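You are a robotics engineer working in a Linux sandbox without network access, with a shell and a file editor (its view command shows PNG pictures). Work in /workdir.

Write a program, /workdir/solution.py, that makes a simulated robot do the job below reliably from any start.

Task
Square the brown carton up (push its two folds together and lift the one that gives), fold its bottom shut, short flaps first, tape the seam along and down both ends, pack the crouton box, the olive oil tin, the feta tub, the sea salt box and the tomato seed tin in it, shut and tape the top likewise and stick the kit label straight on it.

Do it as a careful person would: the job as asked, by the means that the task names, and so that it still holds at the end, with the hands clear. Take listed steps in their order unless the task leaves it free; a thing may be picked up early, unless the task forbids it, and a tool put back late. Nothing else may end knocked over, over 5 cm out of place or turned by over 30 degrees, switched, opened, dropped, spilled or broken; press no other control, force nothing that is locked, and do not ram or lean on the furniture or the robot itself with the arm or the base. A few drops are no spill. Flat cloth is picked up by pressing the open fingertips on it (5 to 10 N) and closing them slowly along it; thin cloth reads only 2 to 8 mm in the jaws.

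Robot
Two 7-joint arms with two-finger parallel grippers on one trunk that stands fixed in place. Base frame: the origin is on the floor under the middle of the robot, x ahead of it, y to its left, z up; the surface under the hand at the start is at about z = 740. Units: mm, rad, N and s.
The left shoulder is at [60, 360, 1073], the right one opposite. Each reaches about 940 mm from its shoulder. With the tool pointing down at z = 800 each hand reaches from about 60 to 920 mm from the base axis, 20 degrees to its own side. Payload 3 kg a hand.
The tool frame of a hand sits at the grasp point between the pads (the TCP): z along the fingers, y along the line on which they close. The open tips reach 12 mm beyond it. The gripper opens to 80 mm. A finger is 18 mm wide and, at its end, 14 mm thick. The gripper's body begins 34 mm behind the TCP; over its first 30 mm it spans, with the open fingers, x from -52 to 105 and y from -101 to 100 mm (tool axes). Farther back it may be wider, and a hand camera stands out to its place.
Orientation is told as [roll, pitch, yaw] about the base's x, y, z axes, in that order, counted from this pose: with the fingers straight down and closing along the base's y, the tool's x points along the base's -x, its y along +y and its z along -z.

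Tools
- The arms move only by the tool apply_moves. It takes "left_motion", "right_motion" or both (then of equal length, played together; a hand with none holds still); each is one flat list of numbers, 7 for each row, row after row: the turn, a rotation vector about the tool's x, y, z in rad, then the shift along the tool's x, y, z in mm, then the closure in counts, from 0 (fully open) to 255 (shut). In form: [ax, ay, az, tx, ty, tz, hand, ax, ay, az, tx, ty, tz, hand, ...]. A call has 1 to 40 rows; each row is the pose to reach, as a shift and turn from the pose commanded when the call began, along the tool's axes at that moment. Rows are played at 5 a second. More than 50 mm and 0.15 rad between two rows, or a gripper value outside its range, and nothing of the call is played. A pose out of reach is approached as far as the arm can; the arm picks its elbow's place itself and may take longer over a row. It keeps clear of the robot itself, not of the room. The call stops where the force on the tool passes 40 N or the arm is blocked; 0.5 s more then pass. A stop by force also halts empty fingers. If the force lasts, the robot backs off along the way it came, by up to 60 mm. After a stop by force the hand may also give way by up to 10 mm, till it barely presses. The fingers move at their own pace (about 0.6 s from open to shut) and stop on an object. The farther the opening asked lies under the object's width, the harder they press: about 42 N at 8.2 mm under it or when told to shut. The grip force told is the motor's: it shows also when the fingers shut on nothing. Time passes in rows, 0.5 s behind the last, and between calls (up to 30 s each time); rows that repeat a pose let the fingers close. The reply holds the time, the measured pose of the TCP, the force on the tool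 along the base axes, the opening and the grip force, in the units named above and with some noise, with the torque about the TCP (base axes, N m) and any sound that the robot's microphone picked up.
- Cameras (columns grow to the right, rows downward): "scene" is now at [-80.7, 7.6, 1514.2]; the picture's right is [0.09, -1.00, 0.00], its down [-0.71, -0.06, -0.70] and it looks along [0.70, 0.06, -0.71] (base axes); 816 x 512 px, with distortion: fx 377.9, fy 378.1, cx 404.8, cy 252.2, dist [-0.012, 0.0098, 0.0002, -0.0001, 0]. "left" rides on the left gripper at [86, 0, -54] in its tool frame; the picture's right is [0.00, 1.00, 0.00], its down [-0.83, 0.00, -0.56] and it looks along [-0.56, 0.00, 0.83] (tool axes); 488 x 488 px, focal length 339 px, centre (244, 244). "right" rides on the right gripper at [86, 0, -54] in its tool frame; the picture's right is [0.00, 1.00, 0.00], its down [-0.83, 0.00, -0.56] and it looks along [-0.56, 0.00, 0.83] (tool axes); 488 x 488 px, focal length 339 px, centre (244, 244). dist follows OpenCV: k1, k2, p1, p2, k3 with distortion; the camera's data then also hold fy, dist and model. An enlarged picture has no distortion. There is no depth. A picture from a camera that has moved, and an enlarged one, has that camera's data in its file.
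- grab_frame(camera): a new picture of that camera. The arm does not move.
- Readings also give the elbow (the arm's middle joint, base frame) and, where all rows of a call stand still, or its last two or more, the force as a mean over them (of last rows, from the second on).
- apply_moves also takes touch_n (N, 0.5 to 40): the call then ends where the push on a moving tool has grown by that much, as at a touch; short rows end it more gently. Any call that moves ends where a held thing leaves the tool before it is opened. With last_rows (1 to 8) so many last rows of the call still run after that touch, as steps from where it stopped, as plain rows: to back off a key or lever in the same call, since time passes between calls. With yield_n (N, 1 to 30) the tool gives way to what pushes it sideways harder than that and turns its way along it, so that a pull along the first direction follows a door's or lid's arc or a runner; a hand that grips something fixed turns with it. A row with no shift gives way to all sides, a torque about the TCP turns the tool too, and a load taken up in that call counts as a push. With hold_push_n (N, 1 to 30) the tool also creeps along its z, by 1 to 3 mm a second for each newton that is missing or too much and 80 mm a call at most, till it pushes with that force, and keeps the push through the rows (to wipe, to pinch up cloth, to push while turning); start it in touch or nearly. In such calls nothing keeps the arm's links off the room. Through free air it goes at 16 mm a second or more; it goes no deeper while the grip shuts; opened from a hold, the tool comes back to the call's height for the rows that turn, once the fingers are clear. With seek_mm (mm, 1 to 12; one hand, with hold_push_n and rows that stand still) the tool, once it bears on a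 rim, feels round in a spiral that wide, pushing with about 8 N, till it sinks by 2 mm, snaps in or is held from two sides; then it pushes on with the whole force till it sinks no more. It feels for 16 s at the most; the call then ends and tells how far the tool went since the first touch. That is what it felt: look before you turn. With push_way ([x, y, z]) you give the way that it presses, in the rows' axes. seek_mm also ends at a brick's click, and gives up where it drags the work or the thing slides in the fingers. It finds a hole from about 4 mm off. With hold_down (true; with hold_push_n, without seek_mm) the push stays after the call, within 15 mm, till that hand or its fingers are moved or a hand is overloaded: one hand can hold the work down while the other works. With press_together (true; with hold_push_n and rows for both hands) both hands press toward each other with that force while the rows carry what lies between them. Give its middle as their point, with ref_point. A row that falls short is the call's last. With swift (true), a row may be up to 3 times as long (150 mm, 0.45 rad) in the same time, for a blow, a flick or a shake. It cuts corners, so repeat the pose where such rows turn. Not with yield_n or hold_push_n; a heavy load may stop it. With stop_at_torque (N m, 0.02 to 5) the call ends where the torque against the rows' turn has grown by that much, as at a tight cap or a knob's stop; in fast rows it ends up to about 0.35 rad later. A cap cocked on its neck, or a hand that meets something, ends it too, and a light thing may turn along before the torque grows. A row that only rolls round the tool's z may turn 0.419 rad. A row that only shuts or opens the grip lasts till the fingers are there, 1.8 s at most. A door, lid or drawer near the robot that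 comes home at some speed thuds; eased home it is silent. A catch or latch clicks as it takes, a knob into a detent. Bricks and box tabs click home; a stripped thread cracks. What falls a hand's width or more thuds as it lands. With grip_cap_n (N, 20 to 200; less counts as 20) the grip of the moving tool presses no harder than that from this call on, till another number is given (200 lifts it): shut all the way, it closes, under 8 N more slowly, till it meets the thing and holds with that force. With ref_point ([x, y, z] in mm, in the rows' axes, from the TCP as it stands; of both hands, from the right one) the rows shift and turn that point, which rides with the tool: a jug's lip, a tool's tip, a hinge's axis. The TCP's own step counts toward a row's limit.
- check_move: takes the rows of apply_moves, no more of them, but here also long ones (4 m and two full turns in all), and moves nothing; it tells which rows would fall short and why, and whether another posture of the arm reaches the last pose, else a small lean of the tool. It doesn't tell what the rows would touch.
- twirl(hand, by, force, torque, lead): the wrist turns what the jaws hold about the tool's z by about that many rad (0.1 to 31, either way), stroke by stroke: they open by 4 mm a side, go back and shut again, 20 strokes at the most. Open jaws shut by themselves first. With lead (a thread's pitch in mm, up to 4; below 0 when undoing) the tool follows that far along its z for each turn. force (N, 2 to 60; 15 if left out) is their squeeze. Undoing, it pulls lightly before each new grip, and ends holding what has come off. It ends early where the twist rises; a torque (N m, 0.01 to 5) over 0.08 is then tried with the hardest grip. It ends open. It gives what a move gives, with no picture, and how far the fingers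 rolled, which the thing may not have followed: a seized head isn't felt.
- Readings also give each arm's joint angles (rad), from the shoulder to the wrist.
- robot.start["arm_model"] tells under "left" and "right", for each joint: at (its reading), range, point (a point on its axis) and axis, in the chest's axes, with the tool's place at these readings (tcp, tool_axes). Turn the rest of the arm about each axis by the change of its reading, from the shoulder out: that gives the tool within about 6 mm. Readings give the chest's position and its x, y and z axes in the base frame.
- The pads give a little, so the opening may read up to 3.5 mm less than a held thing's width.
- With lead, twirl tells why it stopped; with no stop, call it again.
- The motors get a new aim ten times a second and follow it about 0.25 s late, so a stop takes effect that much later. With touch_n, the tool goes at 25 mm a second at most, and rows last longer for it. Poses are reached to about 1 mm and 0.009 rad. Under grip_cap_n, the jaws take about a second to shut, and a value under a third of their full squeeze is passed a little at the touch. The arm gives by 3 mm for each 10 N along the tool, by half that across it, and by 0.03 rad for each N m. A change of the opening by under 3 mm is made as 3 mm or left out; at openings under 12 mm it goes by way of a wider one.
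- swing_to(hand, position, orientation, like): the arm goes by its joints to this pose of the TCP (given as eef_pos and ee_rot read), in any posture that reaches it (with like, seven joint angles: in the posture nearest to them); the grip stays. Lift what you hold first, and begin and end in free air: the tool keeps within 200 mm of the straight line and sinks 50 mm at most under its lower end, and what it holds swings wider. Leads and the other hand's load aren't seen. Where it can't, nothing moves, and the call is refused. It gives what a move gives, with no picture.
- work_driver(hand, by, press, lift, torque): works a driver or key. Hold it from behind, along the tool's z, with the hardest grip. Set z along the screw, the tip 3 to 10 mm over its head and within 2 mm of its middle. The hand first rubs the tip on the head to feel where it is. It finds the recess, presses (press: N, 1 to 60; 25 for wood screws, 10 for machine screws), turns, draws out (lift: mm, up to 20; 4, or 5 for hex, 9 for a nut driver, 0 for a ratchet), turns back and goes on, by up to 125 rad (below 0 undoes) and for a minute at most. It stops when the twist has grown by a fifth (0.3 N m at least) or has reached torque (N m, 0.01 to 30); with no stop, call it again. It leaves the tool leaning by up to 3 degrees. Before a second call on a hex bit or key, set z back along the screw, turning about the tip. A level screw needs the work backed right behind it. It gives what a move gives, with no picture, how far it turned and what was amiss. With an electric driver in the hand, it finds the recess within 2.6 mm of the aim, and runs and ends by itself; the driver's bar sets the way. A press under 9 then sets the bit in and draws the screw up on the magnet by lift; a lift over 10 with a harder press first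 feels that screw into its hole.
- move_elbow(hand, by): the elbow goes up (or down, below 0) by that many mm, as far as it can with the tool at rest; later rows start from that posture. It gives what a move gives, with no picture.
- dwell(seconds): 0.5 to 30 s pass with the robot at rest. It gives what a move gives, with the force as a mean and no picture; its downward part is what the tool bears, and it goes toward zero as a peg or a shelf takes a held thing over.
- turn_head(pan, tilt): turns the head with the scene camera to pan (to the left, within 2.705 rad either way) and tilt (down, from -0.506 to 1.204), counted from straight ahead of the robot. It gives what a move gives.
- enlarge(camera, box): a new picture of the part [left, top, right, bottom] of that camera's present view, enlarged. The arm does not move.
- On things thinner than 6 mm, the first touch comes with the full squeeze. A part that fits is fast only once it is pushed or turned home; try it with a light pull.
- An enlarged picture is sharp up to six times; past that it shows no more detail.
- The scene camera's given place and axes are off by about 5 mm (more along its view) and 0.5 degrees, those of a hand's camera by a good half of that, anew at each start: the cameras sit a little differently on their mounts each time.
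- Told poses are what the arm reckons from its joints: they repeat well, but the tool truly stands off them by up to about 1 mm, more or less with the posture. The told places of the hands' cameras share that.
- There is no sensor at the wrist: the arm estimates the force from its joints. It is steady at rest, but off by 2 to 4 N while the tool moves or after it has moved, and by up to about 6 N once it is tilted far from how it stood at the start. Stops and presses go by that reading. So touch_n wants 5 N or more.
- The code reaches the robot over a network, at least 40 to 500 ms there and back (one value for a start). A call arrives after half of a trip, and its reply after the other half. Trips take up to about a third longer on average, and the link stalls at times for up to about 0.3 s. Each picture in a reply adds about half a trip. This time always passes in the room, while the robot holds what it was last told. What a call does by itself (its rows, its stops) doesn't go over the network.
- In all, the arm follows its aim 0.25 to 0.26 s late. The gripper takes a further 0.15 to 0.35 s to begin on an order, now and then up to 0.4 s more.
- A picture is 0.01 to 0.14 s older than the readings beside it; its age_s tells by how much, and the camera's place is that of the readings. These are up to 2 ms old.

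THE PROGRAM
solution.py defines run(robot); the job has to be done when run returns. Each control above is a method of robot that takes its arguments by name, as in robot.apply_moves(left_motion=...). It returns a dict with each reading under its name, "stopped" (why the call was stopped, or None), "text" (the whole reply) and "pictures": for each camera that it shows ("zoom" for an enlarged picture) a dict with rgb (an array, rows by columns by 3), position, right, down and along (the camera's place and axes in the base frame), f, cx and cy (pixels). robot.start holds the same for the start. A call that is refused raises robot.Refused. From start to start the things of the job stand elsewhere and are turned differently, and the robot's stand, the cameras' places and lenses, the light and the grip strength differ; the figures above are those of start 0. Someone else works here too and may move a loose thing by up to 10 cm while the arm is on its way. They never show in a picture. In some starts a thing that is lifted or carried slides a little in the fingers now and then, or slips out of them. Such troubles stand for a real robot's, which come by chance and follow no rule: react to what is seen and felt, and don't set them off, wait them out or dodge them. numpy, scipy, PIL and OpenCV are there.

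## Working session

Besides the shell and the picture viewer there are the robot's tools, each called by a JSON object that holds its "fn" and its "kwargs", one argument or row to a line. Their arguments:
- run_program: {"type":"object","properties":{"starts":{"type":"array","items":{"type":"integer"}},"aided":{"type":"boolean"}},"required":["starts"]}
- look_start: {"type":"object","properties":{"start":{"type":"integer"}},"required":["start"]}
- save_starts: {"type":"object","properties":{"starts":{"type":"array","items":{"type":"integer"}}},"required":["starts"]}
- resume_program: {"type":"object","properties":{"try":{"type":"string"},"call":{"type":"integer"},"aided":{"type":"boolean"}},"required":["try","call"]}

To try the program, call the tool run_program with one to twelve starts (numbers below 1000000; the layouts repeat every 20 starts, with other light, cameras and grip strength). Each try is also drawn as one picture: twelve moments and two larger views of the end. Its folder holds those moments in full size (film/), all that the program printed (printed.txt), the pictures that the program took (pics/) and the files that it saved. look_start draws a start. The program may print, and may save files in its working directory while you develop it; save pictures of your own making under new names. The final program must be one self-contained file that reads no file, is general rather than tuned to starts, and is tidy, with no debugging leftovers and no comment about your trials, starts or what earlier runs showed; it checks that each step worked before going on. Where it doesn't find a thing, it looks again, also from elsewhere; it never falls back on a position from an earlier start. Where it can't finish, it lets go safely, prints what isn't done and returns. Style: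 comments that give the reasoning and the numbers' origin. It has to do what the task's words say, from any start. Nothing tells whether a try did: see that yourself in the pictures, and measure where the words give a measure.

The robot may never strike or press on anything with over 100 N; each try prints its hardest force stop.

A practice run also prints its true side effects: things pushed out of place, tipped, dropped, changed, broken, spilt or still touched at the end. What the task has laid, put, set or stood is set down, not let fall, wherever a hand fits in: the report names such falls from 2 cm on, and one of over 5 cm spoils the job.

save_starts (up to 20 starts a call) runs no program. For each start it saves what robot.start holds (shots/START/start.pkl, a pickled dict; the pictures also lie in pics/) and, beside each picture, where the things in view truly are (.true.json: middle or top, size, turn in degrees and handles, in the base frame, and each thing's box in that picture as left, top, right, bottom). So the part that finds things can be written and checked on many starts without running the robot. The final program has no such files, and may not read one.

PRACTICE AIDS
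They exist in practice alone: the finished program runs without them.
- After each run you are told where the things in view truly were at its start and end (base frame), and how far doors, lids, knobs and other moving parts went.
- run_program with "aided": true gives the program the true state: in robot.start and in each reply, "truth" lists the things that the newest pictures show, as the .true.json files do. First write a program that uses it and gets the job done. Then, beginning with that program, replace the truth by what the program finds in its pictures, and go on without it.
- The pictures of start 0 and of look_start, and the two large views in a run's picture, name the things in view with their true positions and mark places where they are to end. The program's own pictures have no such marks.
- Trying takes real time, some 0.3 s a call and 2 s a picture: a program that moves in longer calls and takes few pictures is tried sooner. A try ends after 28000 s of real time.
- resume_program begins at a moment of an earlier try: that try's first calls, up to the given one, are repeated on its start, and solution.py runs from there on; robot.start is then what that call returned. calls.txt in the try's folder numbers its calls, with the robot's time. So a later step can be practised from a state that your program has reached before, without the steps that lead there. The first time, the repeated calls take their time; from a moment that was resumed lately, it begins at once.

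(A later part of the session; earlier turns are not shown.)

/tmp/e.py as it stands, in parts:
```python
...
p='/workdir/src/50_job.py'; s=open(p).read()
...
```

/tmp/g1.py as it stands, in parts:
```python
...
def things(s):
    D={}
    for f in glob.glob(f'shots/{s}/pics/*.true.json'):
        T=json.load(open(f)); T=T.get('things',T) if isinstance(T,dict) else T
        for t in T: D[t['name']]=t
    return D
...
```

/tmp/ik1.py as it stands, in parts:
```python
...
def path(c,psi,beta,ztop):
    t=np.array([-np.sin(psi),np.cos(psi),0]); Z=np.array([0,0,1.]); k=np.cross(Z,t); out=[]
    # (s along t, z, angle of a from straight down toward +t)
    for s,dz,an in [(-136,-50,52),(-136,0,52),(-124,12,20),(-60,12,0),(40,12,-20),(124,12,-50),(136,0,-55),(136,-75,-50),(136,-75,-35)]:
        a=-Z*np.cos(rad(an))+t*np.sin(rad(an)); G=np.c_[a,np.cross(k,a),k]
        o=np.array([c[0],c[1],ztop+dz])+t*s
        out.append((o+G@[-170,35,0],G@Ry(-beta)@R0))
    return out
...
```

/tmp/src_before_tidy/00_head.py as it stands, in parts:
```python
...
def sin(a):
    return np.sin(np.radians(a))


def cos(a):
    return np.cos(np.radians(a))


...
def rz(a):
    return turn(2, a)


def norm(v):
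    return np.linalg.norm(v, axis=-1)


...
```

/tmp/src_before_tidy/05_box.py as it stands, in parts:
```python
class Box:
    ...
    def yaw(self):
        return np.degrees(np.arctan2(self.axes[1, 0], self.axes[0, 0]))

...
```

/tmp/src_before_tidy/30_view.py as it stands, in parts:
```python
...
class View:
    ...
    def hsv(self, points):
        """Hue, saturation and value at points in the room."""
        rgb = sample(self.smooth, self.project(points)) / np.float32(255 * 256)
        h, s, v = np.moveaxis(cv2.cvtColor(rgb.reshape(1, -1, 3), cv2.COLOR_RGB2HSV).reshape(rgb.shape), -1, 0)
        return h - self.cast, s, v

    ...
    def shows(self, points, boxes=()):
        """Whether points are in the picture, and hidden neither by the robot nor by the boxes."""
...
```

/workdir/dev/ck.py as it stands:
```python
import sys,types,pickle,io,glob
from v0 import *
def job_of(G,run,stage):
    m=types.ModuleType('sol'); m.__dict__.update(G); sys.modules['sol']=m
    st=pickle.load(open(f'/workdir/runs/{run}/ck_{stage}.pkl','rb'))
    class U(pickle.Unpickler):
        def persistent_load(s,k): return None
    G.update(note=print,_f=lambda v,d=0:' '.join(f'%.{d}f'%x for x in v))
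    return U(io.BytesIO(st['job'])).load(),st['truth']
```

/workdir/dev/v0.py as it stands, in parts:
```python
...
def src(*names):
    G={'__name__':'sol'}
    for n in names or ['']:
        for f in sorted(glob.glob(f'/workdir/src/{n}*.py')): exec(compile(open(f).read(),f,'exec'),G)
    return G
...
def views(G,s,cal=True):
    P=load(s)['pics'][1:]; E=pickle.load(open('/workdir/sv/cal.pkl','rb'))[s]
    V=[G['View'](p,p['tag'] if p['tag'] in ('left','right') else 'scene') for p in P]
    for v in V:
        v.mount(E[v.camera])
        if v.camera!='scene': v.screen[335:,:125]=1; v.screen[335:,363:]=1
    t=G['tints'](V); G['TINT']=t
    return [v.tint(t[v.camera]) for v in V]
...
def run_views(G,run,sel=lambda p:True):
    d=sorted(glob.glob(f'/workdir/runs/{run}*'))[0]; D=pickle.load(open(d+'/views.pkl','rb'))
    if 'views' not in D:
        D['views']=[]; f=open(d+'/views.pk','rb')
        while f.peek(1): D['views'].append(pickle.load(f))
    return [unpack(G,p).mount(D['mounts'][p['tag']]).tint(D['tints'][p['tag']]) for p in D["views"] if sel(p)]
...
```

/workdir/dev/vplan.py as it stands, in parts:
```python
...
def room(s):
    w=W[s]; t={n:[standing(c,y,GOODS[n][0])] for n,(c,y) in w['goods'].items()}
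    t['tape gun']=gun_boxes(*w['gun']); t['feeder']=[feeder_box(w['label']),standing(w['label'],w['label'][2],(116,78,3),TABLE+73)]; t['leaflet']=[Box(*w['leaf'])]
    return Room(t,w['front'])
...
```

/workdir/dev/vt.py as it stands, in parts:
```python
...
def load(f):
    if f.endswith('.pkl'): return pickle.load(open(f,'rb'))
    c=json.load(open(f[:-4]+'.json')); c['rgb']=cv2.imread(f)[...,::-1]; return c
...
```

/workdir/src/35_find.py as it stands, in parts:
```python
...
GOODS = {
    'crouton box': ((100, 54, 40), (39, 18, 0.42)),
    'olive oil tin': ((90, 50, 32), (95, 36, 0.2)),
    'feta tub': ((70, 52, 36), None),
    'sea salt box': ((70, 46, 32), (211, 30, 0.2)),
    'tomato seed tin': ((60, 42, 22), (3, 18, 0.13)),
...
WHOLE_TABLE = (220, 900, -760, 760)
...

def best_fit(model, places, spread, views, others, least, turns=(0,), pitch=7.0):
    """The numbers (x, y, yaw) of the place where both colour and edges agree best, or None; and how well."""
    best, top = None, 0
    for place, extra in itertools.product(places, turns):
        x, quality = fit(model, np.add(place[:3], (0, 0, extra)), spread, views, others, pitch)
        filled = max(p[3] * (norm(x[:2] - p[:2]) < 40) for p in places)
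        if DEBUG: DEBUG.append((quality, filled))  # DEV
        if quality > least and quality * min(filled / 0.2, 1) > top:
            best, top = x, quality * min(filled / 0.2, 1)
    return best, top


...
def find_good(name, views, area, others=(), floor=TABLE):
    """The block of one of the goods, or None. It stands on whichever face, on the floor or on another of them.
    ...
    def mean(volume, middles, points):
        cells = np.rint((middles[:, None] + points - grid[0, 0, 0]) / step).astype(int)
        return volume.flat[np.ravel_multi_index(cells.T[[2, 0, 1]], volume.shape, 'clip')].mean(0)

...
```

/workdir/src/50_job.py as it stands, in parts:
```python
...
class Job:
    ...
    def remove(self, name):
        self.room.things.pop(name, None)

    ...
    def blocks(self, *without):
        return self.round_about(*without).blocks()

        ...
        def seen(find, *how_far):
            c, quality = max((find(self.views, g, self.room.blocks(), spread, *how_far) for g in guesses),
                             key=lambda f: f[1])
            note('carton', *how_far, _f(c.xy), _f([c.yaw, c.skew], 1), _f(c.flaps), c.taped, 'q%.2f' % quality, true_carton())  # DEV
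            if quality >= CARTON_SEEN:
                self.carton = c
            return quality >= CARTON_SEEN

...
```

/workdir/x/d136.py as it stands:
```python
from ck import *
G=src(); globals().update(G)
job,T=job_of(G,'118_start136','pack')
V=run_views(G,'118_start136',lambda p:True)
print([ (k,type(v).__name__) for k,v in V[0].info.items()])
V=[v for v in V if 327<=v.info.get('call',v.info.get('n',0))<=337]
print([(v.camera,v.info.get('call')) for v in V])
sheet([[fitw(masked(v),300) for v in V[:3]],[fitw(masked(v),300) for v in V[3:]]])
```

View /tmp/a.png

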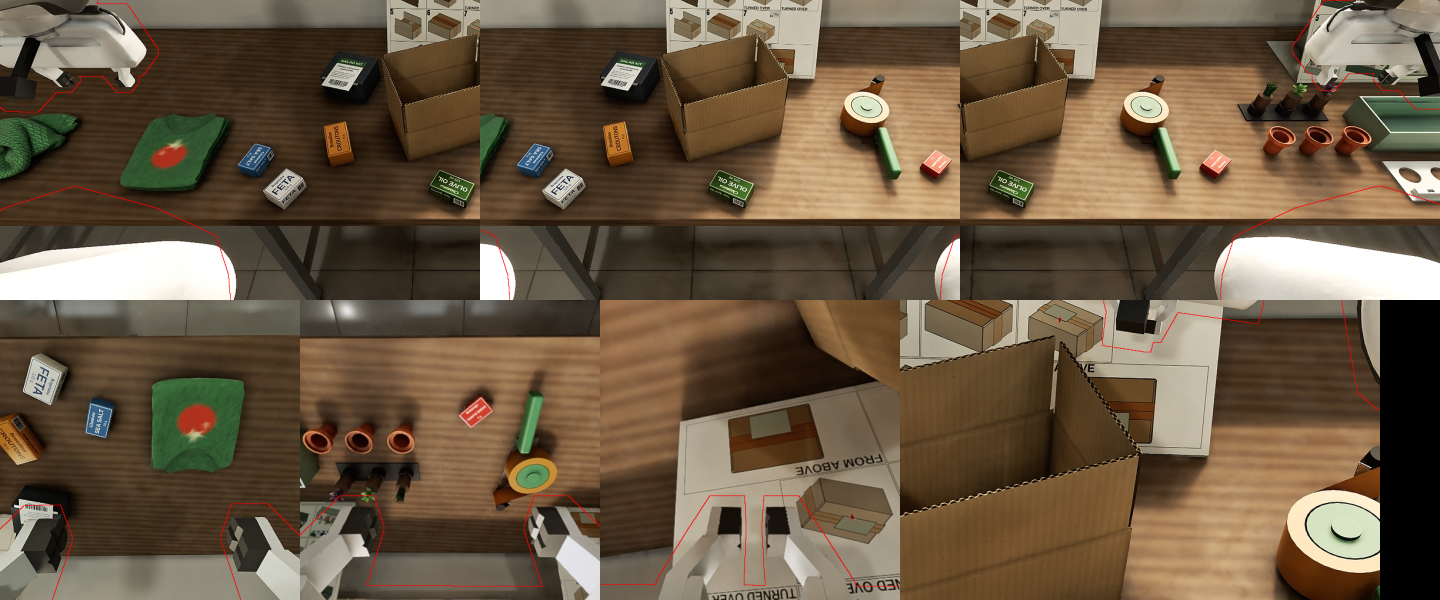

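```bash
cd /workdir && cat >> x/d136.py <<'EOF'
old=job.seen['crouton box']; print('old',old.centre,old.yaw())
job.remove('crouton box')
print(job.room.things.keys(), job.room.front)
if 'leaflet' in job.room.things: print(job.room.things['leaflet'][0].centre)
_m=G['match']
def m(*a):
    r=_m(*a); print('places',[tuple(np.round(p,2)) for p in r]); return r
G['match']=m
_f0=G['fit']
def f(model,x0,*a):
    x,q=_f0(model,x0,*a); print('   fit',np.round(x0),np.round(x),round(q,2)); return x,q
G['fit']=f
b=find_good('crouton box',V[:5],WHOLE_TABLE,job.blocks('crouton box'))
print(b.centre,b.half*2,b.yaw())
for v in V[:5]:
    P=np.array([[527,255,780.],[527+20,255+6,780.],[500,250,780]])
    print(v.camera,v.shows(P),np.round(v.hsv(P),2).tolist())
EOF
./py x/d136.py | sed 's/np.float[0-9]*//g; s/np.int64//g' | cut -c1-260; cat src/30_view.py | sed -n 1,200p
```

```text
[('rgb', 'ndarray'), ('f', 'float'), ('cx', 'float64'), ('cy', 'float64'), ('position', 'ndarray'), ('right', 'ndarray'), ('down', 'ndarray'), ('along', 'ndarray'), ('tag', 'str'), ('screen', 'ndarray'), ('call', 'int'), ('stage', 'str'), ('truth', 'dict'), ('
[('scene', 328), ('scene', 329), ('scene', 330), ('left', 331), ('right', 332), ('right', 336), ('scene', 337)]
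old [521.15910128 270.63151346 760.        ] 6.127889999458839
dict_keys(['kit label', 'olive oil tin', 'feta tub', 'sea salt box', 'tomato seed tin', 'leaflet', 'tape gun']) 336.4150040586547
[908.0845838  -55.1532752  847.07503886]
places [((476.0), (32.0), (110.0), (0.26)), ((384.0), (732.0), (0.0), (0.26)), ((848.0), (732.0), (0.0), (0.26)), ((248.0), (88.0), (90.0), (0.25)), ((872.0), (336.0), (90.0), (0.22))]
   fit [476.  32. 110.] [453.  25. 110.] 0.28
   fit [476.  32. 200.] [478.  18. 206.] 0.18
   fit [384. 732.   0.] [378. 740.   0.] 0.17
   fit [384. 732.  90.] [374. 738.  88.] 0.15
   fit [848. 732.   0.] [843. 726.   0.] 0.18
   fit [848. 732.  90.] [855. 734.  85.] 0.33
   fit [248.  88.  90.] [235.  94.  90.] 0.22
   fit [248.  88. 180.] [252.  85. 180.] 0.42
   fit [872. 336.  90.] [869. 331.  87.] 0.32
   fit [872. 336. 180.] [868. 312. 179.] 0.17
   fit [476.  32. 110.] [453.  25. 110.] 0.29
   fit [476.  32. 200.] [443.  43. 191.] 0.18
   fit [384. 732.   0.] [378. 736.   1.] 0.17
   fit [384. 732.  90.] [359. 727.  90.] 0.22
   fit [848. 732.   0.] [850. 689.  -3.] 0.18
   fit [848. 732.  90.] [851. 692.  86.] 0.33
   fit [248.  88.  90.] [235. 108.  90.] 0.41
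   fit [248.  88. 180.] [258.  85. 180.] 0.45
   fit [872. 336.  90.] [871. 365.  87.] 0.31
   fit [872. 336. 180.] [877. 284. 176.] 0.18
places [((480.0), (36.0), (110.0), (0.32)), ((500.0), (-16.0), (110.0), (0.29)), ((524.0), (-80.0), (110.0), (0.27)), ((848.0), (740.0), (0.0), (0.27)), ((380.0), (732.0), (0.0), (0.25))]
   fit [480.  36. 110.] [483.  40. 110.] 0.36
   fit [480.  36. 200.] [464.  29. 212.] 0.17
   fit [500. -16. 110.] [500.  -5. 111.] 0.3
   fit [500. -16. 200.] [481. -14. 179.] 0.17
   fit [524. -80. 110.] [528. -82. 108.] 0.33
   fit [524. -80. 200.] [536. -87. 217.] 0.16
   fit [848. 740.   0.] [857. 749.  -1.] 0.15
   fit [848. 740.  90.] [857. 734.  87.] 0.32
   fit [380. 732.   0.] [379. 730.  -1.] 0.14
   fit [380. 732.  90.] [371. 723.  87.] 0.15
   fit [480.  36. 110.] [450.  26. 110.] 0.26
   fit [480.  36. 200.] [449.  10. 210.] 0.22
   fit [500. -16. 110.] [497.   3. 110.] 0.3
   fit [500. -16. 200.] [525.  12. 196.] 0.21
   fit [524. -80. 110.] [522. -65. 110.] 0.32
   fit [524. -80. 200.] [549. -58. 186.] 0.19
   fit [848. 740.   0.] [864. 697.  -4.] 0.15
   fit [848. 740.  90.] [856. 712.  87.] 0.33
   fit [380. 732.   0.] [379. 719.  -0.] 0.14
   fit [380. 732.  90.] [372. 745.  96.] 0.14
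places [((768.0), (-160.0), (0.0), (0.34)), ((472.0), (64.0), (20.0), (0.24)), ((244.0), (108.0), (90.0), (0.24)), ((660.0), (740.0), (90.0), (0.21)), ((488.0), (16.0), (20.0), (0.2))]
   fit [ 768. -160.    0.] [ 769. -164.   -6.] 0.63
   fit [ 768. -160.   90.] [ 762. -168.   85.] 0.49
   fit [472.  64.  20.] [462.  53.   8.] 0.23
   fit [472.  64. 110.] [468.  62.  99.] 0.2
   fit [244. 108.  90.] [250. 110.  90.] 0.14
   fit [244. 108. 180.] [251. 103. 176.] 0.13
   fit [660. 740.  90.] [661. 756.  84.] 0.16
   fit [660. 740. 180.] [655. 735. 180.] 0.18
   fit [488.  16.  20.] [503.  20.  22.] 0.09
   fit [488.  16. 110.] [484.  15. 125.] 0.1
   fit [ 768. -160.    0.] [ 769. -164.   -6.] 0.64
   fit [ 768. -160.   90.] [ 762. -170.   82.] 0.5
   fit [472.  64.  20.] [442.  56.  21.] 0.23
   fit [472.  64. 110.] [469.  62.  99.] 0.21
   fit [244. 108.  90.] [256.  79.  90.] 0.3
   fit [244. 108. 180.] [263.  85. 180.] 0.31
   fit [660. 740.  90.] [667. 697.  82.] 0.16
   fit [660. 740. 180.] [665. 692. 180.] 0.18
   fit [488.  16.  20.] [462.  -2.  21.] 0.18
   fit [488.  16. 110.] [472.  -9. 107.] 0.17
[ 769.02638721 -163.94281544  790.        ] [ 40.  54. 100.] -5.859896924871055
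scene [ True  True  True] [[16.139999389648438, 18.549999237060547, 23.3799991607666], [0.7900000214576721, 0.6800000071525574, 0.75], [0.4099999964237213, 0.46000000834465027, 0.5899999737739563]]
scene [ True  True  True] [[17.489999771118164, 20.81999969482422, 25.520000457763672], [0.7799999713897705, 0.6499999761581421, 0.7300000190734863], [0.46000000834465027, 0.5299999713897705, 0.6700000166893005]]
scene [False False False] [[26.700000762939453, 26.860000610351562, 15.680000305175781], [0.6600000262260437, 0.6200000047683716, 0.6899999976158142], [0.30000001192092896, 0.33000001311302185, 0.07000000029802322]]
left [ True  True  True] [[22.440000534057617, 25.540000915527344, 24.139999389648438], [0.7699999809265137, 0.5299999713897705, 0.7799999713897705], [0.4699999988079071, 0.6000000238418579, 0.5799999833106995]]
right [False False False] [[24.979999542236328, 24.6299991607666, 23.360000610351562], [0.5099999904632568, 0.4699999988079071, 0.47999998927116394], [0.5299999713897705, 0.550000011920929, 0.5299999713897705]]


# ---------------------------------------------------------------------------------------------
# Pictures and cameras

class View:
    """A picture with its camera. The mount's error, once known, is taken off the told place."""

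    def __init__(self, picture, camera):
        self.camera = camera
        self.rgb = np.ascontiguousarray(picture['rgb'])
        self.f = picture['f']
        self.centre = np.array([picture['cx'], picture['cy']])
        self.told = (np.array(picture['position'], float),
                     Rotation.from_matrix(np.c_[picture['right'], picture['down'], picture['along']]).as_matrix())
        self.eye, self.axes = self.told
        self.size = np.array(self.rgb.shape[1::-1])
        self.smooth = cv2.GaussianBlur(self.rgb.astype(np.uint16) * 256, (0, 0), 0.7)
        self.screen = np.zeros(self.rgb.shape[:2], np.uint8)  # 1 where the robot is in the way
        self.cast = 0

    def tint(self, cast):
        self.cast = cast
        return self

    def light(self, uv):
        """The logarithm of red, green and blue: an edge then has the same step in sun and in shade."""
        return np.log(sample(self.smooth, uv) / np.float32(256) + 25)

    def hsv(self, points):
        """Hue, saturation and value at points in the room."""
        rgb = sample(self.smooth, self.project(points)) / np.float32(255 * 256)
        h, s, v = np.moveaxis(cv2.cvtColor(rgb.reshape(1, -1, 3), cv2.COLOR_RGB2HSV).reshape(rgb.shape), -1, 0)
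        return h - self.cast, s, v

    def mount(self, error):
        """error: shift (mm) and rotation vector (rad) in the camera's own axes."""
        eye, a = self.told
        self.eye, self.axes = eye + a @ error[:3], a @ rotmat(error[3:])
        return self

    def project(self, points):
        d = (np.asarray(points, float) - self.eye) @ self.axes
        return self.centre + self.f * d[..., :2] / np.maximum(d[..., 2:], 1e-3)

    def rays(self, uv):
        d = (np.asarray(uv, float) - self.centre) / self.f
        return unit(np.concatenate([d, np.ones_like(d[..., :1])], -1) @ self.axes.T)

    def inside(self, uv, rim=2):
        return ((uv >= rim) & (uv <= self.size - rim)).all(-1)

    def shows(self, points, boxes=()):
        """Whether points are in the picture, and hidden neither by the robot nor by the boxes."""
        uv = self.project(points)
        seen = self.inside(uv, 3) & (sample(self.screen, uv) < 0.5)
        for box in boxes:
            seen &= ~box.hides(points, self.eye)
        return seen


def sample(image, uv):
    """Bilinear values of an image at points of any shape; the border is repeated."""
    flat = (np.asarray(uv) - PIXEL).reshape(-1, 2).astype(np.float32)
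    count = len(flat)
    flat = np.concatenate([flat, np.zeros((-count % 1024, 2), np.float32)]).reshape(-1, 1024, 2)
    out = cv2.remap(image, flat, None, cv2.INTER_LINEAR, borderMode=cv2.BORDER_REPLICATE)
    return out.reshape((-1,) + image.shape[2:])[:count].reshape(np.shape(uv)[:-1] + image.shape[2:])


PIXEL = 0.5  # picture coordinates count from the corner of the first pixel, arrays from its middle


def plane_grid(x0, x1, y0, y1, step, z):
    gx, gy = np.meshgrid(np.arange(x0, x1, step), np.arange(y0, y1, step), indexing='ij')
    return np.stack([gx, gy, np.full(gx.shape, float(z))], -1)


def shared_marks(views):
    """Marks that pictures have in common: each mark's picture and place in it, and pairs of marks."""
    step, level = 1.25, TABLE + 30
    sift = cv2.SIFT_create(2000, contrastThreshold=0.015)
    places, codes = [], []
    for v in views:
        # Seen from straight above, a mark looks the same from every camera.
        ray = v.rays(v.size / 2)
        x, y, _ = v.eye + ray * (level - v.eye[2]) / ray[2]
        grid = plane_grid(max(200, x - 350), x + 350, y - 420, y + 420, step, level)
        top = sample(cv2.cvtColor(v.rgb, cv2.COLOR_RGB2GRAY), v.project(grid))
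        keys, code = sift.detectAndCompute(top, cv2.erode(v.shows(grid).astype(np.uint8), np.ones((9, 9))))
        places.append(grid[0, 0] + step * np.array([(k.pt[1], k.pt[0], 0) for k in keys]).reshape(-1, 3))
        codes.append(code)
    first = np.cumsum([0] + [len(p) for p in places])
    pairs = []
    for i, j in itertools.combinations(range(len(views)), 2):
        if norm(views[i].eye - views[j].eye) < 30 or min(len(places[i]), len(places[j])) < 2:
            continue
        gap = (codes[i] ** 2).sum(1)[:, None] + (codes[j] ** 2).sum(1) - 2 * codes[i] @ codes[j].T
        gap[cdist(places[i], places[j]) > 90] = 400 ** 2  # more than the parallax of any of the things
        best, (least, second) = gap.argmin(1), np.partition(gap, 1, 1)[:, :2].T
        sure = (least < 0.55 * second) & (least < 250 ** 2) & (gap.argmin(0)[best] == np.arange(len(best)))
        pairs += [(first[i] + k, first[j] + best[k]) for k in np.flatnonzero(sure)]
    return (np.repeat(np.arange(len(views)), np.diff(first)),
            np.concatenate([v.project(p) for v, p in zip(views, places)]), np.array(pairs).reshape(-1, 2))


def calibrate(views):
    """How each camera sits on its mount; the views are corrected by it.

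    The rays to one mark must meet. The hands move by known amounts between the pictures, which
    fixes the scale and the place of the whole.
    """
    picture, uv, pairs = shared_marks(views)
    cameras = sorted({v.camera for v in views})
    # The sizes of the errors, as the robot's description gives them.
    spread = np.array([[5, 5, 8, .009, .009, .009] if c == 'scene' else [3, 3, 3, .005, .005, .005] for c in cameras])

    def rays(x, marks):
        eye, ray = np.zeros((2,) + marks.shape + (3,))
        for n, v in enumerate(views):
            v.mount((x.reshape(-1, 6) * spread)[cameras.index(v.camera)])
            mine = picture[marks] == n
            eye[mine], ray[mine] = v.eye, v.rays(uv[marks[mine]])
        return eye, ray

    def pair_miss(x):
        eye, ray = rays(x, pairs)
        return ((eye[:, 1] - eye[:, 0]) * unit(np.cross(ray[:, 0], ray[:, 1]))).sum(1)[:, None]

    def solve(miss, x, softs):
        for soft in softs:  # wrong matches are weighed down step by step
            weight = 1 / (1 + (norm(miss(x)) / soft) ** 2)
            weight *= np.sqrt(min(1, 600 / (weight ** 2).sum())) / soft  # many marks share one error of the arm
            x = least_squares(lambda x: np.r_[(miss(x) * weight[:, None]).ravel(), x], x, max_nfev=3).x
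        return x

    x = solve(pair_miss, np.zeros(spread.size), (6, 3))
    # A mark in three or more pictures also fixes depth, which a pair leaves free.
    good = pairs[norm(pair_miss(x)) < 3]
    _, track = connected_components(coo_matrix((np.ones(len(good)), good.T), (len(uv),) * 2), directed=False)
    length = np.bincount(track)
    pictures = np.bincount(np.unique(np.c_[track, picture], axis=0)[:, 0])
    marks = np.flatnonzero(((length >= 3) & (length == pictures))[track])
    track = np.unique(track[marks], return_inverse=True)[1]

    def track_miss(x):
        eye, ray = rays(x, marks)
        across = np.eye(3) - ray[:, :, None] * ray[:, None]
        a, b = np.zeros((track.max() + 1, 3, 3)), np.zeros((track.max() + 1, 3, 1))
        np.add.at(a, track, across)
        np.add.at(b, track, across @ eye[..., None])
        return (across @ (np.linalg.solve(a, b)[track] - eye[..., None]))[..., 0]

    x = solve(track_miss, x, (4, 2, 1, 0.7, 0.7))
    rays(x, marks)
    return dict(zip(cameras, x.reshape(-1, 6) * spread))


WOOD = 25  # the table's hue; each camera's colour cast is taken off so that it shows this


def tints(views):
    """By how much each camera shifts the hue of the wood, which covers most of the table."""
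    grid, hues = plane_grid(440, 760, -700, 700, 8.0, TABLE), {}
    for v in views:
        h, s, _ = v.hsv(grid)
        hues.setdefault(v.camera, []).extend(h[v.shows(grid) & (h > 10) & (h < 48) & (s > 0.2)])
    return {camera: np.percentile(h, 30) - WOOD if h else 0 for camera, h in hues.items()}
```

```bash
cd /workdir && cat src/32_fit.py; ls runs | wc -l; ls runs/*/views.pk* | awk -F/ '{print $2}' | sort -u | tr '\n' ' '; du -sh runs sv; df -h /workdir | tail -1
```

```text
def colour(view, points, hue, width, pale=0.2):
    """0 to 1: how well the picture has this hue at the points. Glare only takes saturation away."""
    h, s, _ = view.hsv(points)
    return np.clip(2 - 2 * np.abs(wrap(h - hue)) / width, 0, 1) * np.clip(s / pale - 0.5, 0, 1)


def whiteness(view, points, dark=0.45):
    _, s, v = view.hsv(points)
    return np.clip(2.5 - s / 0.1, 0, 1) * np.clip((v - dark) / 0.2, 0, 1)


def mean_of_views(views, points, measure, boxes=()):
    """Mean of measure(view, points) over the pictures that show each point; 0 where none does."""
    total, count = np.zeros((2,) + points.shape[:-1], np.float32)
    for v in views:
        seen = v.shows(points, boxes)
        if seen.any():
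            total[seen] += measure(v, points[seen])
            count += seen
    return total / np.maximum(count, 1)


def fit(model, guess, spread, views, others=(), pitch=7.0, rounds=(1, 0.3, 0.1)):
    """Lay a model's edges on the edges in the pictures.

    model(numbers) gives edges (pairs of ends) and the blocks that can hide them. The numbers are
    sought within about twice the spread. Returns them and the share of the seen edges that lie on
    an edge of a picture.
    """
    x, spread = np.array(guess, float), np.array(spread, float)
    rng = np.random.default_rng(0)
    ends = model(x)[0]
    counts = np.maximum(1, norm(ends[:, 1] - ends[:, 0]) // pitch).astype(int)
    which = np.repeat(np.arange(len(ends)), counts)
    part = np.concatenate([(np.arange(n) + 0.5) / n for n in counts])[:, None]
    half, quality = 40, 0.0  # a profile across an edge has 2 * half + 1 samples

    def points(numbers):
        e, blocks = model(numbers)
        return e[which, 0] * (1 - part) + e[which, 1] * part, unit(e[which, 1] - e[which, 0]), blocks

    for scale in rounds:
        p, along, blocks = points(x)
        moved = [points(x + 0.01 * d)[0] for d in np.diag(spread * scale)]
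        slopes, peaks, steps = [], [], []
        for v in views:
            seen = v.shows(p, list(blocks) + list(others))
            uv = v.project(p[seen])
            tangent = v.project(p[seen] + along[seen]) - uv
            # An edge seen end on tells nothing.
            long = norm(tangent) > 0.3 * v.f / norm(p[seen] - v.eye)
            if long.sum() < 4:
                continue
            seen[seen], uv, tangent = long, uv[long], unit(tangent[long])
            across = tangent[:, ::-1] * [1, -1]
            slope = np.stack([((v.project(m[seen]) - uv) * across).sum(1) for m in moved], 1) / 0.01
            step = max(0.25, 2.5 * np.percentile(norm(slope), 90) / half)
            line = uv[:, None] + across[:, None] * (np.arange(-half, half + 1) * step)[:, None]
            shift = across[:, None] * max(0.8, step * 0.6)
            jump = sum(v.light(line + shift + t * tangent[:, None]) - v.light(line - shift + t * tangent[:, None])
                       for t in (-2, 0, 2)) / 3
            strength = norm(jump)
            crest = strength >= ndimage.maximum_filter1d(strength, 3, axis=1)
            peaks.append(crest * strength ** 2 / (strength ** 2 + 0.12 ** 2))
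            slopes.append(slope / step)
            steps.append(np.full(len(slope), step))
        if not slopes:
            return x, 0.0
        slopes, peaks, steps = np.concatenate(slopes), np.concatenate(peaks), np.concatenate(steps)
        rows, reach = np.arange(len(slopes)), np.arange(-12, 13)
        width = 4.0 if scale == rounds[-1] else 2.5
        pull = np.exp(ndimage.grey_dilation(np.log(peaks + 1e-4), structure=-0.5 * (reach[None] / width) ** 2))
        pull[:, [0, -1]] = pull.mean()

        def score(d):
            at = np.clip(d @ slopes.T + half, 0, 2 * half - 1e-6)
            i = at.astype(int)
            return (pull[rows, i] * (i + 1 - at) + pull[rows, i + 1] * (at - i)).mean(1)

        # Draw trials, then draw again round the best of them, ever closer.
        trials = np.r_[np.zeros((1, len(x))), rng.normal(0, 1, (500 if scale == 1 else 150, len(x)))]
        for size in (0.4, 0.25, 0.15, 0.08, 0.04, 0.02):
            best = trials[np.argsort(-score(trials))[:6]]
            trials = np.r_[best, np.repeat(best, 20, 0) + rng.normal(0, size, (120, len(x)))]
        scores = score(trials)
        x, quality = x + trials[scores.argmax()] * spread * scale, scores.max()
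    return x, quality
271
065_start0 066_start0 067_start0 068_start0 069_start0 070_start1 070_start2 070_start3 070_start4 071_start2 072_start1 073_start1 074_start1 075_start2 075_start3 075_start4 075_start5 075_start6 075_start7 076_start10 076_start11 076_start12 077_start0 077_start10 077_start11 077_start12 077_start13 077_start14 077_start15 077_start4 077_start6 077_start7 078_start10 079_start4 080_start10 080_start13 080_start14 080_start16 080_start17 080_start18 080_start19 080_start7 081_start21 081_start22 081_start23 081_start27 081_start30 081_start33 081_start36 081_start38 081_start39 082_start20 082_start23 082_start24 082_start25 082_start26 082_start28 082_start29 082_start31 082_start32 082_start34 083_start24 084_start22 084_start23 084_start24 084_start31 084_start32 084_start45 084_start48 084_start50 084_start53 085_start24 086_start31 087_start31 088_start22 089_start53 090_start53 091_start53 092_start53 093_start53 094_start53 095_start53 096_start53 097_start53 098_start53 099_start24 099_start42 099_start43 099_start46 099_start47 099_start49 099_start50 099_start51 099_start54 099_start73 101_start24 102_start24 105_start111 105_start112 106_start0 106_start1 106_start11 106_start12 106_start2 106_start3 106_start4 106_start5 107_start0 107_start1 107_start11 107_start12 107_start13 107_start2 107_start3 107_start5 108_start1 108_start11 108_start12 108_start13 108_start2 108_start3 109_start1 109_start11 109_start13 109_start6 110_start13 110_start6 111_start17 111_start4 111_start6 111_start9 112_start14 112_start5 112_start7 112_start9 115_start124 115_start128 116_start128 117_start128 118_start124 118_start130 118_start131 118_start132 118_start133 118_start134 118_start135 118_start136 118_start137 118_start138 118_start139 9.3G	runs
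331M	sv
/dev/vda        252G   12G   70G  14% /
```

```bash
cd /workdir && cat > x/crstat.py <<'EOF'
from ck import *
import os,re
G=src(); globals().update(G)
done={}
for d in sorted(glob.glob('/workdir/runs/*/views.pk'),reverse=True):
    run=d.split('/')[-2]; s=int(run.split('start')[1])
    if s in done or not os.path.exists(f'/workdir/runs/{run}/ck_survey.pkl'): continue
    try: V=run_views(G,run,lambda p:p['stage']=='survey')
    except Exception as e: print(run,e); continue
    if not V: continue
    done[s]=run
    T=None
    for v in V:
        if 'crouton box' in v.info['truth']: T=v.info['truth']['crouton box']; break
    if T is None: print(run,'no truth'); continue
    c=np.array(T['centre']); R=rz(T['yaw'])
    top=np.array([(x,y,20) for x in np.linspace(-44,44,23) for y in np.linspace(-22,22,12)])@R.T+c
    a=np.linspace(0,360,60); rim=np.c_[85*cos(a),65*sin(a),0*a-20]@R.T+c
    out=[]
    for cam in ('scene','left','right'):
        A=[];B=[]
        for v in V:
            if v.camera==cam and v.shows(top).mean()>0.9:
                A.append(np.median(np.array(v.hsv(top)),1)); B.append(np.median(np.array(v.hsv(rim)),1))
        if A:
            A=np.array(A);B=np.array(B)
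            out.append(f'{cam[0]} h{A[:,0].min():3.0f}-{A[:,0].max():3.0f} s{A[:,1].min():.2f}-{A[:,1].max():.2f} v{np.median(A[:,2]):.2f} |w {np.median(B[:,0]):3.0f} {np.median(B[:,1]):.2f} {np.median(B[:,2]):.2f} c{V[[v.camera for v in V].index(cam)].cast:3.0f}')
    print(f'{s:3d}',' || '.join(out[:2]),flush=True)
pickle.dump(done,open('/tmp/done.pkl','wb'))
EOF
./py x/crstat.py
```

```text
139 s h 39- 39 s0.69-0.69 v0.97 |w  26 0.48 0.56 c  3 || l h 36- 38 s0.69-0.74 v0.89 |w  25 0.43 0.47 c  5
138 s h 36- 36 s0.73-0.73 v0.94 |w  25 0.48 0.50 c  3 || l h 33- 36 s0.60-0.74 v0.83 |w  24 0.42 0.45 c  4
137 s h 33- 33 s0.73-0.73 v0.87 |w  26 0.44 0.39 c  5 || l h 31- 34 s0.70-0.78 v0.77 |w  25 0.40 0.33 c  6
136 s h 29- 29 s0.78-0.78 v0.80 |w  24 0.54 0.34 c  4 || l h 27- 29 s0.65-0.76 v0.72 |w  24 0.52 0.29 c  6
135 s h 37- 37 s0.68-0.69 v0.90 |w  24 0.39 0.47 c  4 || l h 32- 40 s0.29-0.68 v0.94 |w  24 0.29 0.52 c  2
134 s h 32- 33 s0.75-0.76 v0.74 |w  25 0.45 0.33 c  3 || l h 31- 32 s0.69-0.79 v0.81 |w  25 0.49 0.39 c  2
133 s h 31- 32 s0.73-0.74 v0.84 |w  25 0.43 0.35 c  7 || l h 29- 35 s0.36-0.77 v0.91 |w  25 0.47 0.40 c  2
132 s h 33- 33 s0.75-0.75 v0.80 |w  24 0.50 0.38 c  2 || l h 30- 32 s0.55-0.78 v0.88 |w  24 0.48 0.40 c  2
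131 s h 35- 37 s0.79-0.81 v0.46 |w  24 0.52 0.22 c  1 || l h 36- 37 s0.66-0.76 v0.86 |w  24 0.44 0.42 c  1
130 s h 39- 39 s0.71-0.71 v0.88 |w  24 0.42 0.43 c  2 || l h 37- 40 s0.59-0.70 v0.89 |w  24 0.36 0.41 c  3
124 l h 40- 41 s0.59-0.72 v0.91 |w  25 0.40 0.54 c  0 || r h 35- 35 s0.79-0.79 v0.80 |w  26 0.47 0.42 c -1
128 s h 36- 37 s0.70-0.71 v0.88 |w  23 0.42 0.46 c  4 || l h 34- 43 s0.35-0.66 v0.98 |w  24 0.40 0.52 c  4
  9 s h 38- 38 s0.76-0.76 v0.88 |w  25 0.46 0.31 c -2 || l h 32- 36 s0.38-0.79 v0.82 |w  24 0.40 0.30 c -1
  7 s h 38- 38 s0.68-0.68 v0.93 |w  25 0.41 0.47 c  0 || l h 35- 36 s0.63-0.71 v0.82 |w  25 0.40 0.40 c  2
  5 s h 39- 39 s0.71-0.72 v0.88 |w  26 0.46 0.44 c  1 || l h 34- 39 s0.34-0.75 v0.85 |w  25 0.40 0.42 c  1
 14 s h 39- 40 s0.72-0.74 v0.87 |w  24 0.42 0.50 c -0 || l h 37- 38 s0.65-0.74 v0.95 |w  25 0.46 0.54 c -2
  6 s h 36- 36 s0.75-0.76 v0.89 |w  26 0.43 0.45 c  3 || l h 35- 36 s0.62-0.76 v0.89 |w  25 0.45 0.42 c  2
  4 l h 37- 39 s0.62-0.74 v0.83 |w  25 0.38 0.47 c  1 || r h 34- 34 s0.76-0.76 v0.75 |w  25 0.41 0.41 c  2
 17 s h 39- 40 s0.73-0.74 v0.95 |w  25 0.44 0.52 c  2 || l h 37- 39 s0.52-0.74 v0.94 |w  25 0.42 0.49 c  1
 13 s h 36- 36 s0.72-0.72 v0.87 |w  25 0.41 0.42 c  2 || l h 31- 40 s0.35-0.72 v0.98 |w  25 0.45 0.48 c  0
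 11 s h 31- 32 s0.75-0.75 v0.79 |w  26 0.45 0.33 c  3 || l h 30- 32 s0.63-0.79 v0.67 |w  26 0.42 0.30 c  3
  1 s h 39- 42 s0.71-0.74 v0.99 |w  23 0.47 0.50 c  5 || l h 37- 39 s0.73-0.75 v0.96 |w  25 0.53 0.54 c  2
  3 s h 36- 37 s0.70-0.71 v0.82 |w  25 0.39 0.41 c  2 || l h 34- 37 s0.58-0.73 v0.76 |w  24 0.36 0.38 c  2
  2 s h 36- 36 s0.72-0.72 v0.90 |w  25 0.42 0.42 c -0 || l h 28- 37 s0.31-0.78 v0.80 |w  25 0.42 0.38 c -1
 12 s h 38- 38 s0.68-0.69 v0.82 |w  24 0.40 0.47 c  4 || l h 29- 38 s0.18-0.69 v0.85 |w  24 0.36 0.47 c  3
  0 s h 40- 40 s0.66-0.66 v0.88 |w  25 0.34 0.49 c  3 || l h 34- 37 s0.39-0.72 v0.73 |w  24 0.32 0.42 c  6
112 s h 41- 41 s0.75-0.75 v0.89 |w  25 0.49 0.43 c -2 || l h 39- 42 s0.31-0.70 v0.90 |w  24 0.34 0.37 c -0
111 s h 42- 43 s0.68-0.69 v0.87 |w  26 0.37 0.46 c -0 || l h 38- 41 s0.61-0.73 v0.91 |w  25 0.42 0.48 c -2
 73 s h 41- 42 s0.64-0.65 v0.99 |w  24 0.33 0.55 c  2 || l h 31- 42 s0.15-0.69 v0.94 |w  24 0.35 0.51 c -1
 54 s h 38- 40 s0.71-0.73 v0.89 |w  25 0.43 0.50 c  2 || l h 36- 38 s0.63-0.73 v0.85 |w  25 0.40 0.50 c  3
 51 s h 39- 40 s0.67-0.70 v0.92 |w  25 0.40 0.49 c  2 || l h 37- 40 s0.41-0.70 v0.92 |w  25 0.34 0.49 c  3
 50 s h 42- 42 s0.68-0.69 v0.97 |w  24 0.44 0.50 c  2 || l h 35- 39 s0.42-0.70 v0.92 |w  24 0.37 0.43 c  5
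 49 s h 47- 47 s0.64-0.64 v0.97 |w  25 0.49 0.65 c -1 || l h 40- 44 s0.19-0.70 v0.90 |w  25 0.46 0.57 c  1
 47 s h 43- 44 s0.69-0.70 v0.94 |w  26 0.37 0.48 c -4 || l h 43- 44 s0.55-0.68 v0.87 |w  24 0.32 0.44 c -6
 46 s h 36- 36 s0.72-0.72 v0.76 |w  25 0.35 0.37 c  6 || l h 33- 35 s0.58-0.77 v0.85 |w  25 0.48 0.38 c  0
 43 s h 44- 45 s0.59-0.66 v0.90 |w  25 0.40 0.59 c  2 || l h 39- 43 s0.57-0.65 v0.88 |w  25 0.44 0.58 c  1
 42 s h 42- 43 s0.68-0.71 v0.94 |w  25 0.43 0.59 c  1 || l h 35- 43 s0.21-0.71 v0.95 |w  26 0.42 0.62 c  2
 24 l h 35- 36 s0.65-0.73 v0.91 |w  25 0.37 0.47 c  3 || r h 35- 35 s0.73-0.73 v0.75 |w  25 0.39 0.44 c  2
 53 s h 34- 35 s0.72-0.72 v0.66 |w  25 0.39 0.29 c  2 || l h 29- 37 s0.25-0.71 v0.86 |w  25 0.35 0.36 c  3
 31 s h 40- 41 s0.65-0.69 v0.98 |w  24 0.47 0.42 c  4 || l h 39- 47 s0.60-0.73 v1.00 |w  23 0.51 0.47 c  4
 23 s h 35- 37 s0.74-0.76 v0.97 |w  24 0.44 0.52 c  5 || l h 36- 36 s0.67-0.75 v0.98 |w  24 0.47 0.51 c  4
 30 s h 38- 38 s0.71-0.71 v0.76 |w  24 0.45 0.37 c  3 || l h 29- 36 s0.26-0.75 v0.78 |w  25 0.48 0.36 c  1
 22 s h 38- 38 s0.69-0.69 v0.94 |w  25 0.42 0.51 c  3 || l h 29- 39 s0.18-0.73 v0.86 |w  25 0.38 0.47 c  3
 19 s h 41- 41 s0.68-0.68 v0.91 |w  26 0.44 0.53 c -1 || l h 39- 40 s0.69-0.74 v0.91 |w  25 0.44 0.50 c  2
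 18 s h 40- 40 s0.70-0.70 v0.96 |w  25 0.44 0.52 c -0 || l h 37- 40 s0.55-0.70 v0.86 |w  24 0.37 0.47 c -0
 16 s h 37- 39 s0.71-0.73 v0.98 |w  24 0.42 0.56 c  5 || l h 29- 36 s0.22-0.73 v0.97 |w  25 0.43 0.54 c  3
 10 s h 38- 39 s0.71-0.71 v0.91 |w  24 0.44 0.45 c  2 || l h 37- 39 s0.69-0.72 v0.83 |w  25 0.41 0.40 c  2
 15 s h 40- 41 s0.68-0.68 v0.78 |w  25 0.39 0.40 c  2 || l h 31- 42 s0.27-0.71 v0.85 |w  24 0.35 0.44 c -4
```

```bash
cd /workdir && cat > x/bench_data.py <<'EOF'
# sets of overview + stand-by pictures with the truth and the known blocks
from ck import *
import os
G=src(); globals().update(G)
done={}
for d in sorted(glob.glob('/workdir/runs/*/views.pk'),reverse=True):
    run=d.split('/')[-2]; s=int(run.split('start')[1])
    if s in done: continue
    for ck,stage in (('tape_bottom','turn_upright'),):
        if not os.path.exists(f'/workdir/runs/{run}/ck_{ck}.pkl'): continue
        try:
            V=run_views(G,run,lambda p:p['stage']==stage)[:5]
            job,T=job_of(G,run,ck)
        except Exception as e: print(run,e); continue
        if [v.camera for v in V]!=['scene']*3+['left','right']: print(run,[v.camera for v in V]); continue
        done[s]=(run,ck,stage)
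print(len(done),sorted(done))
pickle.dump(done,open('/workdir/x/bench_sets.pkl','wb'))
EOF
./py x/bench_data.py | tail -20
```

```text
105_start111 []
101_start24 []
098_start53 []
097_start53 []
096_start53 []
095_start53 []
094_start53 []
093_start53 []
092_start53 []
091_start53 []
090_start53 []
089_start53 []
084_start53 []
081_start30 []
080_start16 []
080_start10 []
078_start10 []
077_start15 []
077_start10 []
35 [1, 4, 6, 7, 9, 11, 13, 14, 17, 18, 19, 22, 23, 24, 31, 42, 43, 46, 47, 49, 50, 51, 54, 73, 124, 130, 131, 132, 133, 134, 135, 136, 137, 138, 139]
```

```bash
cd /workdir && cat > x/bench.py <<'EOF'
from ck import *
from multiprocessing import Pool
G=src(); globals().update(G)
names=sys.argv[1].split(',') if len(sys.argv)>1 and sys.argv[1]!='all' else list(GOODS)
names=[n for n in GOODS if any(k in n for k in names)]
S=pickle.load(open('/workdir/x/bench_sets.pkl','rb'))
def one(s):
    run,ck,stage=S[s]
    V=run_views(G,run,lambda p:p['stage']==stage)[:5]
    job,T=job_of(G,run,ck)
    for v in V: T.update(v.info['truth'])
    out=[]
    for n in names:
        t=T[n]; rec=[]
        _b=G['best_fit']
        def b(model,places,*a):
            G['DEBUG'][:]=[0]
            r=_b(model,places,*a)
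            if not rec:
                near_=[p[3] for p in places if norm(np.subtract(p[:2],t['centre'][:2]))<25]
                far=[p[3] for p in places if norm(np.subtract(p[:2],t['centre'][:2]))>=60]
                rec.append(f'c{max(near_,default=0):.2f}/{max(far,default=0):.2f} q{r[1]:.2f}')
            G['DEBUG'][:]=[]
            return r
        G['best_fit']=b
        box=find_good(n,V,WHOLE_TABLE,job.blocks(n))
        G['best_fit']=_b
        e=-1 if box is None else norm(box.centre-t['centre'])
        out.append(f"{n[:4]} {'NONE' if e<0 else 'ok  ' if e<8 else 'BAD '} {rec[0]}")
    return f'{s:3d} '+' | '.join(out)
with Pool(2) as P:
    for r in P.imap(one,sorted(S)): print(r,flush=True)
EOF
time ./py x/bench.py all
```

```text
Traceback (most recent call last):
  File "/workdir/x/bench.py", line 32, in <module>
    for r in P.imap(one,sorted(S)): print(r,flush=True)
             ~~~~~~^^^^^^^^^^^^^^^
_pickle.PicklingError: Can't pickle <function one at 0x7fabc0247f60>: import of module 'sol' failed

real	0m0.360s
user	0m0.508s
sys	0m0.053s
```

```bash
cd /workdir && sed -i "s/^G=src(); globals().update(G)/G=src(); globals().update({k:v for k,v in G.items() if k!='__name__'})/" x/bench.py && time ./py x/bench.py all
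```

```text
  1 crou ok   c0.45/0.25 q0.79 | oliv ok   c0.56/0.65 q0.76 | feta ok   c0.57/0.32 q0.65 | sea  ok   c0.59/0.00 q0.74 | toma ok   c0.78/0.66 q0.64
  4 crou BAD  c0.58/0.22 q0.52 | oliv ok   c0.39/0.23 q0.74 | feta ok   c0.67/0.29 q0.75 | sea  ok   c0.65/0.00 q0.71 | toma ok   c0.88/0.67 q0.81
  6 crou ok   c0.00/0.30 q0.00 | oliv ok   c0.51/0.45 q0.74 | feta ok   c0.60/0.33 q0.70 | sea  ok   c0.57/0.00 q0.55 | toma ok   c0.56/0.66 q0.73
  7 crou ok   c0.50/0.19 q0.76 | oliv ok   c0.61/0.17 q0.75 | feta ok   c0.60/0.59 q0.69 | sea  ok   c0.76/0.00 q0.75 | toma ok   c0.65/0.70 q0.70
  9 crou ok   c0.48/0.22 q0.76 | oliv ok   c0.59/0.40 q0.77 | feta ok   c0.67/0.39 q0.71 | sea  ok   c0.62/0.00 q0.76 | toma ok   c0.79/0.71 q0.74
 11 crou ok   c0.36/0.27 q0.72 | oliv ok   c0.56/0.34 q0.72 | feta ok   c0.66/0.29 q0.62 | sea  ok   c0.70/0.00 q0.75 | toma ok   c0.80/0.68 q0.74
 13 crou ok   c0.41/0.23 q0.72 | oliv ok   c0.43/0.42 q0.74 | feta ok   c0.58/0.35 q0.65 | sea  ok   c0.70/0.00 q0.69 | toma ok   c0.83/0.66 q0.70
 14 crou ok   c0.41/0.27 q0.77 | oliv ok   c0.57/0.38 q0.76 | feta BAD  c0.38/0.33 q0.00 | sea  ok   c0.62/0.00 q0.71 | toma ok   c0.82/0.67 q0.72
 17 crou ok   c0.42/0.26 q0.76 | oliv ok   c0.56/0.30 q0.74 | feta ok   c0.60/0.34 q0.68 | sea  ok   c0.59/0.00 q0.73 | toma ok   c0.38/0.67 q0.00
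 18 crou ok   c0.51/0.21 q0.76 | oliv ok   c0.59/0.29 q0.76 | feta ok   c0.61/0.65 q0.73 | sea  ok   c0.63/0.00 q0.78 | toma ok   c0.74/0.63 q0.73
 19 crou ok   c0.45/0.21 q0.74 | oliv ok   c0.54/0.24 q0.74 | feta ok   c0.60/0.61 q0.67 | sea  ok   c0.62/0.00 q0.74 | toma ok   c0.77/0.48 q0.75
 22 crou ok   c0.48/0.17 q0.66 | oliv ok   c0.43/0.27 q0.70 | feta ok   c0.68/0.37 q0.56 | sea  ok   c0.58/0.00 q0.71 | toma ok   c0.80/0.67 q0.70
 23 crou ok   c0.38/0.27 q0.79 | oliv ok   c0.67/0.58 q0.80 | feta BAD  c0.00/0.18 q0.00 | sea  ok   c0.59/0.00 q0.74 | toma ok   c0.71/0.65 q0.68
 24 crou BAD  c0.49/0.15 q0.52 | oliv ok   c0.42/0.23 q0.71 | feta ok   c0.70/0.26 q0.79 | sea  ok   c0.70/0.00 q0.74 | toma ok   c0.77/0.66 q0.67
 31 crou ok   c0.48/0.25 q0.70 | oliv ok   c0.62/0.70 q0.73 | feta ok   c0.69/0.29 q0.58 | sea  ok   c0.70/0.00 q0.74 | toma ok   c0.82/0.74 q0.70
 42 crou ok   c0.64/0.20 q0.81 | oliv ok   c0.41/0.14 q0.71 | feta ok   c0.62/0.32 q0.64 | sea  ok   c0.59/0.00 q0.77 | toma ok   c0.82/0.67 q0.73
 43 crou ok   c0.43/0.20 q0.77 | oliv ok   c0.58/0.23 q0.73 | feta ok   c0.61/0.41 q0.66 | sea  ok   c0.63/0.00 q0.71 | toma ok   c0.78/0.67 q0.65
 46 crou ok   c0.35/0.26 q0.72 | oliv ok   c0.52/0.14 q0.75 | feta ok   c0.54/0.37 q0.71 | sea  ok   c0.60/0.17 q0.00 | toma ok   c0.73/0.66 q0.70
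 47 crou ok   c0.62/0.29 q0.76 | oliv ok   c0.40/0.16 q0.75 | feta ok   c0.63/0.48 q0.67 | sea  ok   c0.77/0.00 q0.71 | toma ok   c0.65/0.62 q0.73
 49 crou ok   c0.46/0.27 q0.75 | oliv ok   c0.56/0.17 q0.75 | feta ok   c0.69/0.38 q0.62 | sea  ok   c0.62/0.00 q0.76 | toma ok   c0.77/0.71 q0.81
 50 crou ok   c0.58/0.16 q0.75 | oliv ok   c0.50/0.17 q0.71 | feta ok   c0.52/0.80 q0.71 | sea  ok   c0.64/0.00 q0.71 | toma ok   c0.53/0.59 q0.70
 51 crou ok   c0.37/0.16 q0.76 | oliv ok   c0.52/0.20 q0.74 | feta ok   c0.69/0.29 q0.68 | sea  ok   c0.74/0.00 q0.79 | toma ok   c0.81/0.73 q0.73
 54 crou ok   c0.39/0.23 q0.71 | oliv ok   c0.58/0.33 q0.69 | feta NONE c0.00/0.42 q0.00 | sea  ok   c0.66/0.00 q0.67 | toma ok   c0.81/0.66 q0.73
 73 crou ok   c0.48/0.14 q0.72 | oliv ok   c0.37/0.10 q0.69 | feta ok   c0.61/0.36 q0.61 | sea  ok   c0.70/0.00 q0.71 | toma ok   c0.80/0.68 q0.77
124 crou ok   c0.53/0.24 q0.84 | oliv ok   c0.52/0.33 q0.79 | feta ok   c0.67/0.29 q0.73 | sea  ok   c0.65/0.00 q0.75 | toma ok   c0.76/0.67 q0.75
130 crou ok   c0.56/0.17 q0.73 | oliv ok   c0.44/0.15 q0.72 | feta ok   c0.59/0.76 q0.71 | sea  ok   c0.64/0.00 q0.73 | toma ok   c0.64/0.60 q0.70
131 crou ok   c0.30/0.21 q0.74 | oliv ok   c0.62/0.45 q0.81 | feta ok   c0.22/0.12 q0.72 | sea  ok   c0.70/0.00 q0.79 | toma ok   c0.80/0.72 q0.71
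132 crou ok   c0.41/0.22 q0.72 | oliv ok   c0.42/0.39 q0.72 | feta ok   c0.62/0.70 q0.64 | sea  ok   c0.69/0.00 q0.78 | toma ok   c0.75/0.62 q0.78
133 crou BAD  c0.00/0.20 q0.00 | oliv ok   c0.46/0.31 q0.78 | feta ok   c0.54/0.34 q0.71 | sea  ok   c0.72/0.00 q0.76 | toma ok   c0.81/0.67 q0.77
134 crou ok   c0.35/0.31 q0.74 | oliv ok   c0.59/0.56 q0.74 | feta BAD  c0.00/0.31 q0.00 | sea  ok   c0.64/0.00 q0.75 | toma ok   c0.81/0.66 q0.77
135 crou ok   c0.43/0.13 q0.66 | oliv ok   c0.44/0.13 q0.71 | feta ok   c0.58/0.65 q0.59 | sea  ok   c0.66/0.00 q0.69 | toma ok   c0.77/0.66 q0.72
136 crou NONE c0.00/0.27 q0.00 | oliv ok   c0.57/0.50 q0.82 | feta ok   c0.55/0.26 q0.76 | sea  ok   c0.66/0.00 q0.78 | toma ok   c0.76/0.65 q0.75
137 crou ok   c0.38/0.24 q0.78 | oliv ok   c0.62/0.28 q0.76 | feta ok   c0.61/0.45 q0.70 | sea  ok   c0.63/0.00 q0.76 | toma ok   c0.47/0.66 q0.72
138 crou ok   c0.47/0.22 q0.70 | oliv ok   c0.58/0.53 q0.75 | feta ok   c0.60/0.64 q0.68 | sea  ok   c0.62/0.00 q0.76 | toma ok   c0.74/0.64 q0.75
139 crou ok   c0.41/0.18 q0.74 | oliv ok   c0.56/0.41 q0.75 | feta ok   c0.57/0.55 q0.62 | sea  ok   c0.60/0.00 q0.77 | toma ok   c0.76/0.58 q0.80
real	2m17.198s
user	4m29.135s
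sys	0m0.588s
```

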